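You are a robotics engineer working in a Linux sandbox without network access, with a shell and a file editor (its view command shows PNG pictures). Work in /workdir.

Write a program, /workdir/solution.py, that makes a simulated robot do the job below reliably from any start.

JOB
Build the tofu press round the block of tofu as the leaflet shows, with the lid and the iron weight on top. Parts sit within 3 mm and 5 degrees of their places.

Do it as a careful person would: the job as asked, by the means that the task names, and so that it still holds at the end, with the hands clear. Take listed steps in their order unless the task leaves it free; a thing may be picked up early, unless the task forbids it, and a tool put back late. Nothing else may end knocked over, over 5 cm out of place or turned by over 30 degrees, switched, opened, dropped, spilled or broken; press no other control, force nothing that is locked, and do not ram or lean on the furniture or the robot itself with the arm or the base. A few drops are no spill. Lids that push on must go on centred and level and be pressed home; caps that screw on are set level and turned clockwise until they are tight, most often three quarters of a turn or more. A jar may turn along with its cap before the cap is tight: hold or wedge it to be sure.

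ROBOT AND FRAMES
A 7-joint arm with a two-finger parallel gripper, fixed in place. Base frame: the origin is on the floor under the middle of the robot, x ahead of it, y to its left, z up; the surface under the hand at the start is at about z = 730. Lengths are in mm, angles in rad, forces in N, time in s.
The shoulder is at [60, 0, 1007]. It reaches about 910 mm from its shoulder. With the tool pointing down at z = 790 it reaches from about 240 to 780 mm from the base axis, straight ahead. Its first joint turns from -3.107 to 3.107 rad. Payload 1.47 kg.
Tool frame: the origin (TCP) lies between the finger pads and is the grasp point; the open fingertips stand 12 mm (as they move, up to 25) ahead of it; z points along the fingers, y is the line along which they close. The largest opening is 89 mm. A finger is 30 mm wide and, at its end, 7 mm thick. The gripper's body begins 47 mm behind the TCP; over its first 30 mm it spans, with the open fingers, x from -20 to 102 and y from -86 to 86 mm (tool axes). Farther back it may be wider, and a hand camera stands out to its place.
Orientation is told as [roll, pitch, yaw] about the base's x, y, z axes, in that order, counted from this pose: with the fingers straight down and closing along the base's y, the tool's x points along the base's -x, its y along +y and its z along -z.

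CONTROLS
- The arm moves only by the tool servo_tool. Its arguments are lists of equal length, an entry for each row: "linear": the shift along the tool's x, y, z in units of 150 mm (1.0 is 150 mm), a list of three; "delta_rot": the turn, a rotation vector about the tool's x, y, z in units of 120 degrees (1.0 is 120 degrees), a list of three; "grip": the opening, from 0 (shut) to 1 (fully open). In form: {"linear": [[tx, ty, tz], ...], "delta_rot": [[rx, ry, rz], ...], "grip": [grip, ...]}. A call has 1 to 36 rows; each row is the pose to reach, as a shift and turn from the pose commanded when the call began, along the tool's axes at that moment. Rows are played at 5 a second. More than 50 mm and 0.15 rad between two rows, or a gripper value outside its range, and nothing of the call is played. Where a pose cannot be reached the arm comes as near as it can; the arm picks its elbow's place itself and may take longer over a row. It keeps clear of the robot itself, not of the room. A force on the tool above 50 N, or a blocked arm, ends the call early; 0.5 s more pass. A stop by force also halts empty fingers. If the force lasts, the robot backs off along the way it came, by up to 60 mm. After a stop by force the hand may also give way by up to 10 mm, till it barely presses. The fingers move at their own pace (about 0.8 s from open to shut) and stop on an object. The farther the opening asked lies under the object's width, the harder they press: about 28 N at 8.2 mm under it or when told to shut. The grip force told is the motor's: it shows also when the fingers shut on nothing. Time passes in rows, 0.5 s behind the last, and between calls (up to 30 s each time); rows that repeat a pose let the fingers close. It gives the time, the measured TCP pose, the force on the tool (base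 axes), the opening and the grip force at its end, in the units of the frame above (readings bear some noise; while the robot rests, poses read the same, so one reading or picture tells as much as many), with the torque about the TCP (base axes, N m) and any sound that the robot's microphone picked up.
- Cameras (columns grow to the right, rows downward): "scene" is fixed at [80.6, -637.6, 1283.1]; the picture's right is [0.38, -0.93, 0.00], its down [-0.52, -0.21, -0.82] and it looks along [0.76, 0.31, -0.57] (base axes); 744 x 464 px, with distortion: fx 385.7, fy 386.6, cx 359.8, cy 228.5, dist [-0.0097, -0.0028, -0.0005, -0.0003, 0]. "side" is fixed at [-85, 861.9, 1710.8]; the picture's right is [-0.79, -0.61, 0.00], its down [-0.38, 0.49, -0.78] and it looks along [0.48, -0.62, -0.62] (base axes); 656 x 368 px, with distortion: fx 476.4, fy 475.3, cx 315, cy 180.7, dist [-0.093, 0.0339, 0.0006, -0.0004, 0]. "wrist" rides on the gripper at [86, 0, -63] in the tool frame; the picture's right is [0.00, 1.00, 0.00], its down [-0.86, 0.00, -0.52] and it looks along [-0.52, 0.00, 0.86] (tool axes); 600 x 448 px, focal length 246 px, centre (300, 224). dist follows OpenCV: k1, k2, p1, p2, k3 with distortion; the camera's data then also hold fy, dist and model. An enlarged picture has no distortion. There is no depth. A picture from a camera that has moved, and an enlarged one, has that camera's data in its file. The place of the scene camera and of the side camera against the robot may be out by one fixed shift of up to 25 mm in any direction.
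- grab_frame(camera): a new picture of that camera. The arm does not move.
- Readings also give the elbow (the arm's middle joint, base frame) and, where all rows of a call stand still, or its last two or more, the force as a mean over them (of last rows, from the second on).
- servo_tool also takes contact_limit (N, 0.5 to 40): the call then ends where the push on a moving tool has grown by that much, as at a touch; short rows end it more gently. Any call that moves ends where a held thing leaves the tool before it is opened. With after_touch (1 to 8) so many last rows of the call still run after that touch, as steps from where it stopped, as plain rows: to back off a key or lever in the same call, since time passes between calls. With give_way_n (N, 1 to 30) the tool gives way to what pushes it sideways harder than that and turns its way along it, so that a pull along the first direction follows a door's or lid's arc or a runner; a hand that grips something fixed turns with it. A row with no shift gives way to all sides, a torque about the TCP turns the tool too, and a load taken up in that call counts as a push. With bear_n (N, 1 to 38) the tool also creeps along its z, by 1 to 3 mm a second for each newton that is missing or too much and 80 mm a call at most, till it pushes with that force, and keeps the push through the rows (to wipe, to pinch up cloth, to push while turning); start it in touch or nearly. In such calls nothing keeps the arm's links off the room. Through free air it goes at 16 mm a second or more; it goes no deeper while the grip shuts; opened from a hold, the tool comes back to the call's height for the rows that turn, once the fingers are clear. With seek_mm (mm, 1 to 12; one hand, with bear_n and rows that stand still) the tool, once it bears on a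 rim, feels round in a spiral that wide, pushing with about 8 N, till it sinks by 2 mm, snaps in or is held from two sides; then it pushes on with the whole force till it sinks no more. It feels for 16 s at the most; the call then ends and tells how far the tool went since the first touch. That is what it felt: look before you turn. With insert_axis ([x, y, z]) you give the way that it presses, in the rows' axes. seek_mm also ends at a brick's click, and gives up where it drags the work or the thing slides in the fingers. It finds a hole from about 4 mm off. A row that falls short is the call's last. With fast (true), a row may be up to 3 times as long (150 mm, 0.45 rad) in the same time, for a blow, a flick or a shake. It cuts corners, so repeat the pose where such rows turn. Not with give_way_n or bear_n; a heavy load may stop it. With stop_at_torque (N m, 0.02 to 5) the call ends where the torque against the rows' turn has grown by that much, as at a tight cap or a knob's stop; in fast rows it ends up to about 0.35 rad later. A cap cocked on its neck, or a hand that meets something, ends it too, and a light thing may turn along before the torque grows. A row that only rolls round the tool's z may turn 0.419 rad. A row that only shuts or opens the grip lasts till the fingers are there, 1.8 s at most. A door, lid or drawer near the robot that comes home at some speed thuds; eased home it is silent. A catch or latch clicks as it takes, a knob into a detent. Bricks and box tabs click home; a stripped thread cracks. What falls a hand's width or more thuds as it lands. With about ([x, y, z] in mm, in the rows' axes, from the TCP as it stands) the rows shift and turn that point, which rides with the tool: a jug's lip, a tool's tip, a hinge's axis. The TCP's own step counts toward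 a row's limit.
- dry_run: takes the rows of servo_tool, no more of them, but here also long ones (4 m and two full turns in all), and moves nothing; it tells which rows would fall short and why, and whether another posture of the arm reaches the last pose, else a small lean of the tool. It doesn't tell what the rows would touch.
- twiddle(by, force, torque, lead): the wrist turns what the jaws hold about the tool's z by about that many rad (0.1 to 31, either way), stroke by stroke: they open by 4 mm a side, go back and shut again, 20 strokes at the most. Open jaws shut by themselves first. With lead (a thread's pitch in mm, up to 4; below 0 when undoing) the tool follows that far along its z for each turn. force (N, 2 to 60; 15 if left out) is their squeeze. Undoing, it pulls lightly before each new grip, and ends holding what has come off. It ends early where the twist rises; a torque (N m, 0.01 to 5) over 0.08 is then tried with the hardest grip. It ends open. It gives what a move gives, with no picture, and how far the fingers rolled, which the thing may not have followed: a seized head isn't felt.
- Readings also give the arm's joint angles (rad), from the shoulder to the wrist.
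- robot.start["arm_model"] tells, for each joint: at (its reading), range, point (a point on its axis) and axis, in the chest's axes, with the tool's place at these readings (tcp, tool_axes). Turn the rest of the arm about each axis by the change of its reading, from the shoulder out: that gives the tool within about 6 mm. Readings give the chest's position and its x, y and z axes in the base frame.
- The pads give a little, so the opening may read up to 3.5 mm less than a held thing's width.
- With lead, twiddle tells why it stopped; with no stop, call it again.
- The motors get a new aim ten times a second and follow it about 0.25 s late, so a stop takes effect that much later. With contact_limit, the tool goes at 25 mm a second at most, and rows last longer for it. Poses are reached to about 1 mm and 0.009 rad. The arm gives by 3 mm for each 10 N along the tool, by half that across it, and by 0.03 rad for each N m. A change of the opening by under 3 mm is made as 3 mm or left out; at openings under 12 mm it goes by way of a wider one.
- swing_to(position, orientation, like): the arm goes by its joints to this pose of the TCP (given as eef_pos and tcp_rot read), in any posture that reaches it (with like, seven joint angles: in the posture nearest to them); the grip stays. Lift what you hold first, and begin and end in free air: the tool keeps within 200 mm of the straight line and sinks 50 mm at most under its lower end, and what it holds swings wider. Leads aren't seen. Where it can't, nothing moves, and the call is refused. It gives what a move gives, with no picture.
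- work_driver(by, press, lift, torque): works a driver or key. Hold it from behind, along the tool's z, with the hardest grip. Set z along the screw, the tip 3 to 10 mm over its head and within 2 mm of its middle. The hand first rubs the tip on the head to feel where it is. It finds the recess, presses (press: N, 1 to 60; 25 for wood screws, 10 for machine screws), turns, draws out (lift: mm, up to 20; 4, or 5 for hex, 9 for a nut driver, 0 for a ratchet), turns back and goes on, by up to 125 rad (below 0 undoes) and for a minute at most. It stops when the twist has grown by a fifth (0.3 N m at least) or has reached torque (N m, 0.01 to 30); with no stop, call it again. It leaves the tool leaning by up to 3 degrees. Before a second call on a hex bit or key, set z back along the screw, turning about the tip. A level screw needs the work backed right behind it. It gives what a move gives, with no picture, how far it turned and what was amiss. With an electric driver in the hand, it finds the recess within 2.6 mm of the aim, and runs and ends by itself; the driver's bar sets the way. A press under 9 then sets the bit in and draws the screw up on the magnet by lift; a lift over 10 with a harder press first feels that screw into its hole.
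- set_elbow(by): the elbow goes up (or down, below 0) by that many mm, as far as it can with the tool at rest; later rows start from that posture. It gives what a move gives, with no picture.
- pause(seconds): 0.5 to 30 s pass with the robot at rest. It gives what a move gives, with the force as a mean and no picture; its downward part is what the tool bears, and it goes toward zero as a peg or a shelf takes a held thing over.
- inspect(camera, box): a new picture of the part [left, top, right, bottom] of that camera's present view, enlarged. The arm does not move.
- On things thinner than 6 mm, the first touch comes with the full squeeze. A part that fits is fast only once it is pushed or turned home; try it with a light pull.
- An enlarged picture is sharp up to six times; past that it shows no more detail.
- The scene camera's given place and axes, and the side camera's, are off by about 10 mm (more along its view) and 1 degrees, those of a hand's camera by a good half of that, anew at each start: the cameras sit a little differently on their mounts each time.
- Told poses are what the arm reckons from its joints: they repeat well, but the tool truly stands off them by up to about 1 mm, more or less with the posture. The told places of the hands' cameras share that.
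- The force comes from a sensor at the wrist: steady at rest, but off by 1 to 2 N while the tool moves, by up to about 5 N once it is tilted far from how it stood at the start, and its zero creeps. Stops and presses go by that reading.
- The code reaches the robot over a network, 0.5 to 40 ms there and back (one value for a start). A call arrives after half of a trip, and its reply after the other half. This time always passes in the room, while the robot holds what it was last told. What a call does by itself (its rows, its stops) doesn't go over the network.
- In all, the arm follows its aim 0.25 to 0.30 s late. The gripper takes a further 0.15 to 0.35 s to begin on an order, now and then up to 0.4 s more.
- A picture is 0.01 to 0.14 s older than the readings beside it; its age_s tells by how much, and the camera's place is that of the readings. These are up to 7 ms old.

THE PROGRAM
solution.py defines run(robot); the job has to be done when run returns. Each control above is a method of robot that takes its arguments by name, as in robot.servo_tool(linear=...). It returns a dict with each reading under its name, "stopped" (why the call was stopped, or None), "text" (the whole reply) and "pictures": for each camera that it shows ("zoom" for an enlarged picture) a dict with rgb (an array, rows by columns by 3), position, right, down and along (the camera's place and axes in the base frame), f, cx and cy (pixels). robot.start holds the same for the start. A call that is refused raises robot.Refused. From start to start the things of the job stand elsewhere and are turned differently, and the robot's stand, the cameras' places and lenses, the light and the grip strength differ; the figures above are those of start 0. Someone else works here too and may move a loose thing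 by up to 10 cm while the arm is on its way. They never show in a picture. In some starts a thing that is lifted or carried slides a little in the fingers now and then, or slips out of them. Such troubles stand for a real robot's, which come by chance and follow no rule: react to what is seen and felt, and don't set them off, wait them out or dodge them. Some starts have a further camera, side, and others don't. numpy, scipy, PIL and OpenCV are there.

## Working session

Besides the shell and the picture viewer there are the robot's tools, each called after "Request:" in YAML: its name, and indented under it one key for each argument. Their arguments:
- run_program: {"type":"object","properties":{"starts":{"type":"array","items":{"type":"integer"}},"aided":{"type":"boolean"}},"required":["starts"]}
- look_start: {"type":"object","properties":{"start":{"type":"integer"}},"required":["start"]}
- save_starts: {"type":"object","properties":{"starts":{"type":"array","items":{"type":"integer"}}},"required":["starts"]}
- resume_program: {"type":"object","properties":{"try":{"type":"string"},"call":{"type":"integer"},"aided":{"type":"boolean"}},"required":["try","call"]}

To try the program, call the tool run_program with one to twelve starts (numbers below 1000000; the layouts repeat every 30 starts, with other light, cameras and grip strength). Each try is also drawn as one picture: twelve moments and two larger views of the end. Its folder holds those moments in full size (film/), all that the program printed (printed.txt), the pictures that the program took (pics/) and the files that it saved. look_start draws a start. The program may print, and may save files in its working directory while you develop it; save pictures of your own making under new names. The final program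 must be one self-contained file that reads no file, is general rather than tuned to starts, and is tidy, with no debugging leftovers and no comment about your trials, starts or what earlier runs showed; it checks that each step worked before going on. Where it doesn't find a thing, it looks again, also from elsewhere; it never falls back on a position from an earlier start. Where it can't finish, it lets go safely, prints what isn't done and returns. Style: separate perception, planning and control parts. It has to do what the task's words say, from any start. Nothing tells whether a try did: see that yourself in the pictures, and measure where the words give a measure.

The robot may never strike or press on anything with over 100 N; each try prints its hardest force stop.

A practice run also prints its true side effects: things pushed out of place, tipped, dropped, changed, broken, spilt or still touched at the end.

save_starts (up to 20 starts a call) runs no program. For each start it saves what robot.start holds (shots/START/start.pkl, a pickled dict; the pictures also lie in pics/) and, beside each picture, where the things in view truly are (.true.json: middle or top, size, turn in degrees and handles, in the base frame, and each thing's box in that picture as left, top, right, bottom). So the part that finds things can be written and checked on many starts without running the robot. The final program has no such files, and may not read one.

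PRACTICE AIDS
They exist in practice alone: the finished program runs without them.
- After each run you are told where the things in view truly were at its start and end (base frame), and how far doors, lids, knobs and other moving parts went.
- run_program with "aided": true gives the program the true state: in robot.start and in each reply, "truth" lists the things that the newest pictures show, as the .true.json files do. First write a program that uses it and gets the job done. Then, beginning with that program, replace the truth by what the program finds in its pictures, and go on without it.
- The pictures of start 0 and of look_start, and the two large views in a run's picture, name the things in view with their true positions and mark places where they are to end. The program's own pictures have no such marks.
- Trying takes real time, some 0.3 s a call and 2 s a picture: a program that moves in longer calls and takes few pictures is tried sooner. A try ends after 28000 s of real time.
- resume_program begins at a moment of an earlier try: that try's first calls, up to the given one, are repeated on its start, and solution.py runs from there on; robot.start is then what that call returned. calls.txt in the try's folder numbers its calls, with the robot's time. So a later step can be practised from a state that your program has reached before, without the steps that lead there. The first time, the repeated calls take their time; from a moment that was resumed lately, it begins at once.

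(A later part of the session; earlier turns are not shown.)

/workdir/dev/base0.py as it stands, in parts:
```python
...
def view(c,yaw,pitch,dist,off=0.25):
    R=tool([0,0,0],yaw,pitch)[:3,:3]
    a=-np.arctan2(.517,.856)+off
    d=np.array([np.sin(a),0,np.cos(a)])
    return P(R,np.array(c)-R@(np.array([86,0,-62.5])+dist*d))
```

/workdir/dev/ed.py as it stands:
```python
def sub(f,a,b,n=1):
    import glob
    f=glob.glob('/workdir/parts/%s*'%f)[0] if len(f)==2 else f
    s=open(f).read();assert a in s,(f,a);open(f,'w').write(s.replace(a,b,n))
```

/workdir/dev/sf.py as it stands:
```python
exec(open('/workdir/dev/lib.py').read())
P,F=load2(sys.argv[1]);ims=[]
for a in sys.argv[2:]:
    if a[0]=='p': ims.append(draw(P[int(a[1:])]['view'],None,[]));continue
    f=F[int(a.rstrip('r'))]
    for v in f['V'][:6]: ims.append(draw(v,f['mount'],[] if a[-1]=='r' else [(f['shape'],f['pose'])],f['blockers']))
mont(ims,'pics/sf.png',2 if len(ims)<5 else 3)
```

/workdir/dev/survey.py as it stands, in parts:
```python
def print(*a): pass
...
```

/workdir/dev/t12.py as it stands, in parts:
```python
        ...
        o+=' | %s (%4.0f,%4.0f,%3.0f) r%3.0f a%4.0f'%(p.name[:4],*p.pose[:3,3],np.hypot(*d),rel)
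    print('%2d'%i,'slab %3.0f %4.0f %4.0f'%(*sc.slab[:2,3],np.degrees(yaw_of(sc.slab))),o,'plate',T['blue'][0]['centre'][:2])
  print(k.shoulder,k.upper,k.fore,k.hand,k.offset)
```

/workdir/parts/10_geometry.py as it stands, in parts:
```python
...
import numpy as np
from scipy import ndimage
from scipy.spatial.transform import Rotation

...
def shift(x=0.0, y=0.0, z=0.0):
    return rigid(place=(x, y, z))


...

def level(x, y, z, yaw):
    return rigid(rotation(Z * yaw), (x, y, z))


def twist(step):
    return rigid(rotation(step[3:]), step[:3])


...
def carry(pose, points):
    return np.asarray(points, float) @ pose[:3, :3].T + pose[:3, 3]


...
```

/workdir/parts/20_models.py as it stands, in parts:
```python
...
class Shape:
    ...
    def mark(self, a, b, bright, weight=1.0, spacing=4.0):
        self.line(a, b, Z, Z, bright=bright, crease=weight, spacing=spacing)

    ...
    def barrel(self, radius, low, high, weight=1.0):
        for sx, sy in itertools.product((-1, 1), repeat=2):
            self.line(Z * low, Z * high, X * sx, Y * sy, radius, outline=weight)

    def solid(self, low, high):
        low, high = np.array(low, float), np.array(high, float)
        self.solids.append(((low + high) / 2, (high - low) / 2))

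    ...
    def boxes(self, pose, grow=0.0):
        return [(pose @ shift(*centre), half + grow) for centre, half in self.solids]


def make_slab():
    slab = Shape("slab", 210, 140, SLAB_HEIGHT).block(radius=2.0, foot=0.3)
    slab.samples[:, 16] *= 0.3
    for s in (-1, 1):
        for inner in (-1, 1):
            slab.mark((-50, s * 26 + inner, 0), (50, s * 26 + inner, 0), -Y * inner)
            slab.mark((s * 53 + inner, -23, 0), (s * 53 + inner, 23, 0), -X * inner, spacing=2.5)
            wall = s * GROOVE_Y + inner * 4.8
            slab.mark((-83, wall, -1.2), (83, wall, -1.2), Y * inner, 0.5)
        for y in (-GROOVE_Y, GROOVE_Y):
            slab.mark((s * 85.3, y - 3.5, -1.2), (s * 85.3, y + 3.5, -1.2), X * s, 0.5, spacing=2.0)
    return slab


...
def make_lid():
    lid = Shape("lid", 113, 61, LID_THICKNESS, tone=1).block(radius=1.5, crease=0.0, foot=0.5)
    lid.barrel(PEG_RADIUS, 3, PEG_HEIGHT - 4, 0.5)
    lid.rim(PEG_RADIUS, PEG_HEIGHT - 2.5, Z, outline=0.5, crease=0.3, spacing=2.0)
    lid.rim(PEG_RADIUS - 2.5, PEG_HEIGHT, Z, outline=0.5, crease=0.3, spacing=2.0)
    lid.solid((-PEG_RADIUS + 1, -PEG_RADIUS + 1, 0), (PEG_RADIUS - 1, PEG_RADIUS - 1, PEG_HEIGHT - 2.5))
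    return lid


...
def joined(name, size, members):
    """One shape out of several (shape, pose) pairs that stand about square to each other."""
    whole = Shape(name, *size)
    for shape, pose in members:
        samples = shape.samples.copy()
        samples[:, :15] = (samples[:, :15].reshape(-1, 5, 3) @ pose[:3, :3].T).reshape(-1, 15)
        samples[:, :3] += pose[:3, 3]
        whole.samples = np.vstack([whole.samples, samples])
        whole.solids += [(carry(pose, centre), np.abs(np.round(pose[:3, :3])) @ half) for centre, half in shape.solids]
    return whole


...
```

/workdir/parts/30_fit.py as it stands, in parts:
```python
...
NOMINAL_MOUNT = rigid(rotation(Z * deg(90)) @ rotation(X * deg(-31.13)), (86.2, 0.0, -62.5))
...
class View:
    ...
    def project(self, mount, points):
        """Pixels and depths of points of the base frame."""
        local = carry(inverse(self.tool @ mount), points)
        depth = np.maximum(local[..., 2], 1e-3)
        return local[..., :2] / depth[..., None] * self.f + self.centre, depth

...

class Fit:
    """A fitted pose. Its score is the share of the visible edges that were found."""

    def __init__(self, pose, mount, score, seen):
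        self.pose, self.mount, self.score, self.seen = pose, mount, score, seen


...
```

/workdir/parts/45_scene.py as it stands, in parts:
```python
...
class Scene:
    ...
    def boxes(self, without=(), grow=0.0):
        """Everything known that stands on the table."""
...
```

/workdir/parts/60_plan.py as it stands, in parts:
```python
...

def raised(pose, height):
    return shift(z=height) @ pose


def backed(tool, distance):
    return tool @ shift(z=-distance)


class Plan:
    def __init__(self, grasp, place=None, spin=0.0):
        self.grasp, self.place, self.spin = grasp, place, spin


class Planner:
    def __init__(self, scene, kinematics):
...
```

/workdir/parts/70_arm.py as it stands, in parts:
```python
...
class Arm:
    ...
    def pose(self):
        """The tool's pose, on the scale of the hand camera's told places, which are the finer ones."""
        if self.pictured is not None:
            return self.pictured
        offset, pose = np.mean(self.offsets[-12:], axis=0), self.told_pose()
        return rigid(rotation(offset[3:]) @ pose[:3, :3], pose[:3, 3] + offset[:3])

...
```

```bash
cd /workdir && sed -i "s/T\['blue'\]\[0\]\['centre'\]\[:2\]/[t['centre'][:2] for t in T.get('blue',[])]/" dev/t12.py && python3 dev/t12.py; python3 -c "
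import json,glob
for i in (0,5):
  for f in glob.glob(f'shots/{i}/pics/*.true.json')[:1]: print(open(f).read()[:2500].replace('\n','').replace('  ',''))"
```

```text
 0 slab 660   30   66  | tofu ( 387,  31,778) r329 a -22 | long ( 703, 267,816) r696 a  36 | lid ( 682,-251,742) r671 a -62 | ring ( 601,-315,760) r626 a  29 plate [[555.0, -190.0]]
 1 slab 467  138 -108  | tofu ( 441, -81,786) r390 a -21 | long ( 580, 461,816) r695 a  77 | lid ( 751,-153,742) r708 a -33 | ring ( 657, 183,760) r625 a -66 plate [[498.0, -111.0]]
 2 slab 513   75  -27  | tofu ( 410,-113,787) r368 a -46 | long ( 669, 336,816) r696 a  58 | lid ( 748,-180,742) r711 a -80 | ring ( 716,  55,760) r658 a -80 plate []
 3 slab 511  -15  173  | tofu ( 746,  31,778) r687 a -72 | long ( 684, 222,816) r662 a  45 | lid ( 841,-354,742) r857 a  32 | ring ( 664,-271,760) r662 a -46 plate []
 4 slab 580   90  -90  | tofu ( 377, -43,778) r320 a -22 | long ( 612, 341,816) r649 a  72 | lid ( 742, 116,742) r692 a -72 | ring ( 737,-301,760) r741 a  67 plate []
 5 slab 397  -15  120  | tofu ( 839,-363,778) r859 a -31 | long ( 728, 233,816) r707 a  55 | lid ( 745,-133,742) r698 a  52 | ring ( 607,   1,760) r547 a  65 plate []
 6 slab 513   -2    2  | tofu ( 498,-279,784) r519 a -38 | long ( 742, 224,816) r718 a  71 | lid ( 732, -29,742) r673 a  89 | ring ( 742,-256,760) r728 a -62 plate []
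 7 slab 549   39  -76  | tofu ( 709,  92,778) r655 a  79 | long ( 560, 344,816) r607 a  76 | lid ( 718,-100,742) r665 a -41 | ring ( 814,-256,760) r796 a  10 plate [[555.0, -190.0]]
 8 slab 671  121 -168  | tofu ( 549,-258,782) r553 a  17 | long ( 625, 321,816) r650 a  61 | lid ( 475, 142,742) r439 a  15 | ring ( 687,-292,760) r692 a  81 plate [[555.0, -140.0]]
 9 slab 551   76  -88  | tofu ( 434,-103,783) r388 a -24 | long ( 594, 310,816) r618 a  66 | lid ( 725, -76,742) r669 a  41 | ring ( 684,-316,760) r699 a -19 plate [[506.0, -192.0]]
10 slab 540   57  101  | tofu ( 736, 165,778) r696 a  -5 | long ( 597, 308,816) r619 a  39 | lid ( 732, -81,742) r677 a -35 | ring ( 349, -49,760) r293 a -81 plate []
11 slab 626   92  118  | tofu ( 511,-214,787) r499 a -61 | long ( 679, 409,816) r742 a  90 | lid ( 715,-134,742) r668 a  83 | ring ( 511,-378,760) r588 a  74 plate [[519.0, -168.0]]
12 slab 670   34   -6  | tofu ( 525,-252,783) r529 a -63 | long ( 740, 255,816) r726 a  80 | lid ( 740,-202,742) r709 a  27 | ring ( 353, -25,760) r294 a -27 plate []
13 slab 574    1  104  | tofu ( 493,-263,784) r507 a   5 | long ( 668, 254,816) r659 a  43 | lid ( 747,-110,742) r696 a  71 | ring ( 745,-303,760) r749 a -61 plate [[585.0, -270.0]]
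14 slab 494  100   30  | tofu ( 554,-172,787) r523 a -20 | long ( 716, 363,816) r750 a  72 | lid ( 750, -37,742) r691 a -29 | ring ( 703,-188,760) r670 a  64 plate []
15 slab 660  -36 -149  | tofu ( 403,-245,787) r422 a  59 | long ( 649, 201,816) r622 a  70 | lid ( 748,-271,742) r739 a  58 | ring ( 578,-400,760) r655 a  69 plate [[459.0, -210.0]]
16 slab 532  133   14  | tofu ( 535,-324,778) r575 a  34 | long ( 621, 450,816) r719 a  70 | lid ( 732,-130,742) r685 a  -4 | ring ( 696, -16,760) r636 a  11 plate [[555.0, -90.0]]
17 slab 505   27   10  | tofu ( 336,-229,783) r359 a  59 | long ( 746, 230,816) r723 a  47 | lid ( 735,-188,742) r701 a  12 | ring ( 813,-351,760) r831 a -65 plate [[425.0, -187.0]]
18 slab 636  114  -10  | tofu ( 853,-229,778) r825 a -70 | long ( 593, 363,816) r645 a  71 | lid ( 739,-100,742) r686 a -49 | ring ( 517,-317,760) r556 a -58 plate [[555.0, -140.0]]
19 slab 587   53 -132  | tofu ( 451,-150,784) r419 a  50 | long ( 638, 300,816) r651 a  35 | lid ( 751,-281,742) r746 a  61 | ring ( 616,-342,760) r653 a -52 plate []
[  60.2    0.1 1007.2] 297.6914510025439 351.22061442916475 246.78125000000003 75.98479361943916
{"time_s": 0.0, "things": [{"name": "grooved stone slab", "centre": [660.0, 30.0, 743.0], "size": [210.0, 140.0, 26.0], "yaw": 66.0, "tilt": 0, "foot_top_z": [730.0, 756.0], "box": [350, 226, 475, 299]}, {"name": "firm tofu block", "centre": [387.0, 31.0, 754.0], "size": [110.0, 56.0, 48.0], "yaw": -17.0, "tilt": 0, "foot_top_z": [730.0, 778.0], "box": [415, 96, 504, 182]}, {"name": "long mould board", "centre": [658.0, 294.0, 777.0], "size": [170.0, 9.0, 78.0], "yaw": -121.0, "tilt": 0, "foot_top_z": [738.0, 816.0], "box": [504, 251, 591, 312]}, {"name": "short mould board", "centre": [569.0, 347.0, 773.0], "size": [122.0, 9.0, 70.0],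 "yaw": -121.0, "tilt": 0, "foot_top_z": [738.0, 808.0], "box": [560, 218, 600, 251]}, {"name": "long mould board", "centre": [703.0, 268.0, 777.0], "size": [170.0, 9.0, 78.0], "yaw": -121.0, "tilt": 0, "foot_top_z": [738.0, 816.0], "box": [484, 267, 565, 327]}, {"name": "short mould board", "centre": [613.0, 320.0, 773.0], "size": [122.0, 9.0, 70.0], "yaw": -121.0, "tilt": 0, "foot_top_z": [738.0, 808.0], "box": [535, 238, 600, 286]}, {"name": "pressing lid", "centre": [682.0, -251.0, 765.0], "size": [113.0, 61.0, 70.0], "yaw": -84.0, "tilt": 0, "foot_top_z": [730.0, 800.0], "box": [252, 261, 306, 300]}, {"name": "iron ring weight", "centre": [601.0, -315.0, 745.0], "size": [56.0, 56.0, 30.0], "yaw": 179.0, "tilt": 0, "foot_top_z": [730.0, 760.0], "box": [231, 233, 261, 264]}, {"name": "blue tofu plate", "centre": [555.0, -190.0, 734.0], "size": [160.0, 100.0, 9.0], "yaw": -90.0, "tilt": 0, "foot_top_z": [730.0, 739.0], "box": [266, 203, 352, 248]}]}
{"time_s": 0.0, "things": [{"name": "grooved stone slab", "centre": [397.0, -15.0, 743.0], "size": [210.0, 140.0, 26.0], "yaw": 120.0, "tilt": 0, "foot_top_z": [730.0, 756.0], "box": [0, 145, 137, 287]}, {"name": "firm tofu block", "centre": [839.0, -363.0, 754.0], "size": [110.0, 56.0, 48.0], "yaw": 124.0, "tilt": 0, "foot_top_z": [730.0, 778.0], "box": [0, 366, 24, 400]}, {"name": "long mould board", "centre": [678.0, 247.0, 777.0], "size": [170.0, 9.0, 78.0], "yaw": -106.0, "tilt": 0, "foot_top_z": [738.0, 816.0], "box": [190, 335, 286, 386]}, {"name": "short mould board", "centre": [578.0, 277.0, 773.0], "size": [122.0, 9.0, 70.0], "yaw": -106.0, "tilt": 0, "foot_top_z": [738.0, 808.0], "box": [211, 303, 288, 348]}, {"name": "long mould board", "centre": [728.0, 233.0, 777.0], "size": [170.0, 9.0, 78.0], "yaw": -106.0,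 "tilt": 0, "foot_top_z": [738.0, 816.0], "box": [188, 355, 278, 399]}, {"name": "short mould board", "centre": [628.0, 262.0, 773.0], "size": [122.0, 9.0, 70.0], "yaw": -106.0, "tilt": 0, "foot_top_z": [738.0, 808.0], "box": [208, 336, 280, 365]}, {"name": "pressing lid", "centre": [745.0, -133.0, 765.0], "size": [113.0, 61.0, 70.0], "yaw": -139.0, "tilt": 0, "foot_top_z": [730.0, 800.0], "box": [43, 338, 103, 390]}, {"name": "iron ring weight", "centre": [607.0, 1.0, 745.0], "size": [56.0, 56.0, 30.0], "yaw": 65.0, "tilt": 0, "foot_top_z": [730.0, 760.0], "box": [90, 304, 131, 336]}, {"name": "board holder", "centre": [653.0, 255.0, 740.0], "size": [180.0, 200.0, 20.0], "yaw": -106.0, "tilt": 0, "foot_top_z": [730.0, 750.0], "box": [199, 285, 305, 353]}]}
```

```bash
cd /workdir && cp -r parts parts_old && cat > /tmp/e1.py <<'E'
exec(open('/workdir/dev/ed.py').read())
# models
sub('20',"self.solids.append(((low + high) / 2, (high - low) / 2))","self.solids.append((shift(*(low + high) / 2), (high - low) / 2))")
sub('20',"return [(pose @ shift(*centre), half + grow) for centre, half in self.solids]","return [(pose @ place, half + grow) for place, half in self.solids]")
sub('20','''"""One shape out of several (shape, pose) pairs that stand about square to each other."""''','''"""One shape out of several (shape, pose) pairs."""''')
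sub('20',"whole.solids += [(carry(pose, centre), np.abs(np.round(pose[:3, :3])) @ half) for centre, half in shape.solids]","whole.solids += shape.boxes(pose)")
sub('20',"    lid.barrel(PEG_RADIUS, 3, PEG_HEIGHT - 4, 0.5)\n","    lid.tone = 0\n    lid.barrel(PEG_RADIUS, 3, PEG_HEIGHT - 4, 0.5)\n")
sub('20',"slab.mark((-50, s * 26 + inner, 0), (50, s * 26 + inner, 0), -Y * inner)","slab.mark((-50, s * 26 + 0.9 * inner, 0), (50, s * 26 + 0.9 * inner, 0), -Y * inner)")
sub('20',"slab.mark((s * 53 + inner, -23, 0), (s * 53 + inner, 23, 0), -X * inner, spacing=2.5)","slab.mark((s * 53 + 0.9 * inner, -23, 0), (s * 53 + 0.9 * inner, 23, 0), -X * inner, spacing=2.5)")
sub('10',"from scipy import ndimage\n","from scipy import ndimage, optimize\n")
sub('10','''def level(x''','''def raised(pose, height):
    return shift(z=height) @ pose


def backed(tool, distance):
    return tool @ shift(z=-distance)


def about(point, motion):
    """The motion, made about a point instead of the origin."""
    return shift(*point) @ motion @ shift(*-np.asarray(point, float))


def level(x''')
sub('60','''def raised(pose, height):
    return shift(z=height) @ pose


def backed(tool, distance):
    return tool @ shift(z=-distance)


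''','')
sub('30','''

class Fit:''','''

class Fit:''')
s=open('/workdir/parts/30_fit.py').read()
s+='''

def hand_eye(views, sightings, guess):
    """The mount and the slab's level pose that explain where the slab seemed to be in each view.

    Returns them with the remaining error in mm.
    """
    marks = np.array([(x, y, 0) for x in (-80, 80) for y in (-40, 40)])
    seen = [view.project(NOMINAL_MOUNT, carry(pose, marks))[0] for view, pose in zip(views, sightings)]
    spread = np.array([6, 6, 6, 0.008, 0.008, 0.008, 20, 20, 3, 0.1])

    def errors(x):
        mount, points = NOMINAL_MOUNT @ twist(x[:6]), carry(guess @ level(*x[6:]), marks)
        shown = [view.project(mount, points) for view in views]
        return np.ravel([(p - q) * depth[:, None] / v.f for (p, depth), q, v in zip(shown, seen, views)])

    x = optimize.least_squares(lambda x: np.r_[errors(x) / 0.4, x / spread], np.zeros(10), x_scale="jac").x
    return NOMINAL_MOUNT @ twist(x[:6]), guess @ level(*x[6:]), errors(x).std()
'''
open('/workdir/parts/30_fit.py','w').write(s)
E
python3 /tmp/e1.py && grep -n "runs/015_start4" -r dev | head -1; ls runs/015_start4/pics | head -3; python3 dev/sf.py 015_start4 p12 p15 2>&1 | tail -1
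```

```text
000_scene.json
000_scene.png
000_side.json
```

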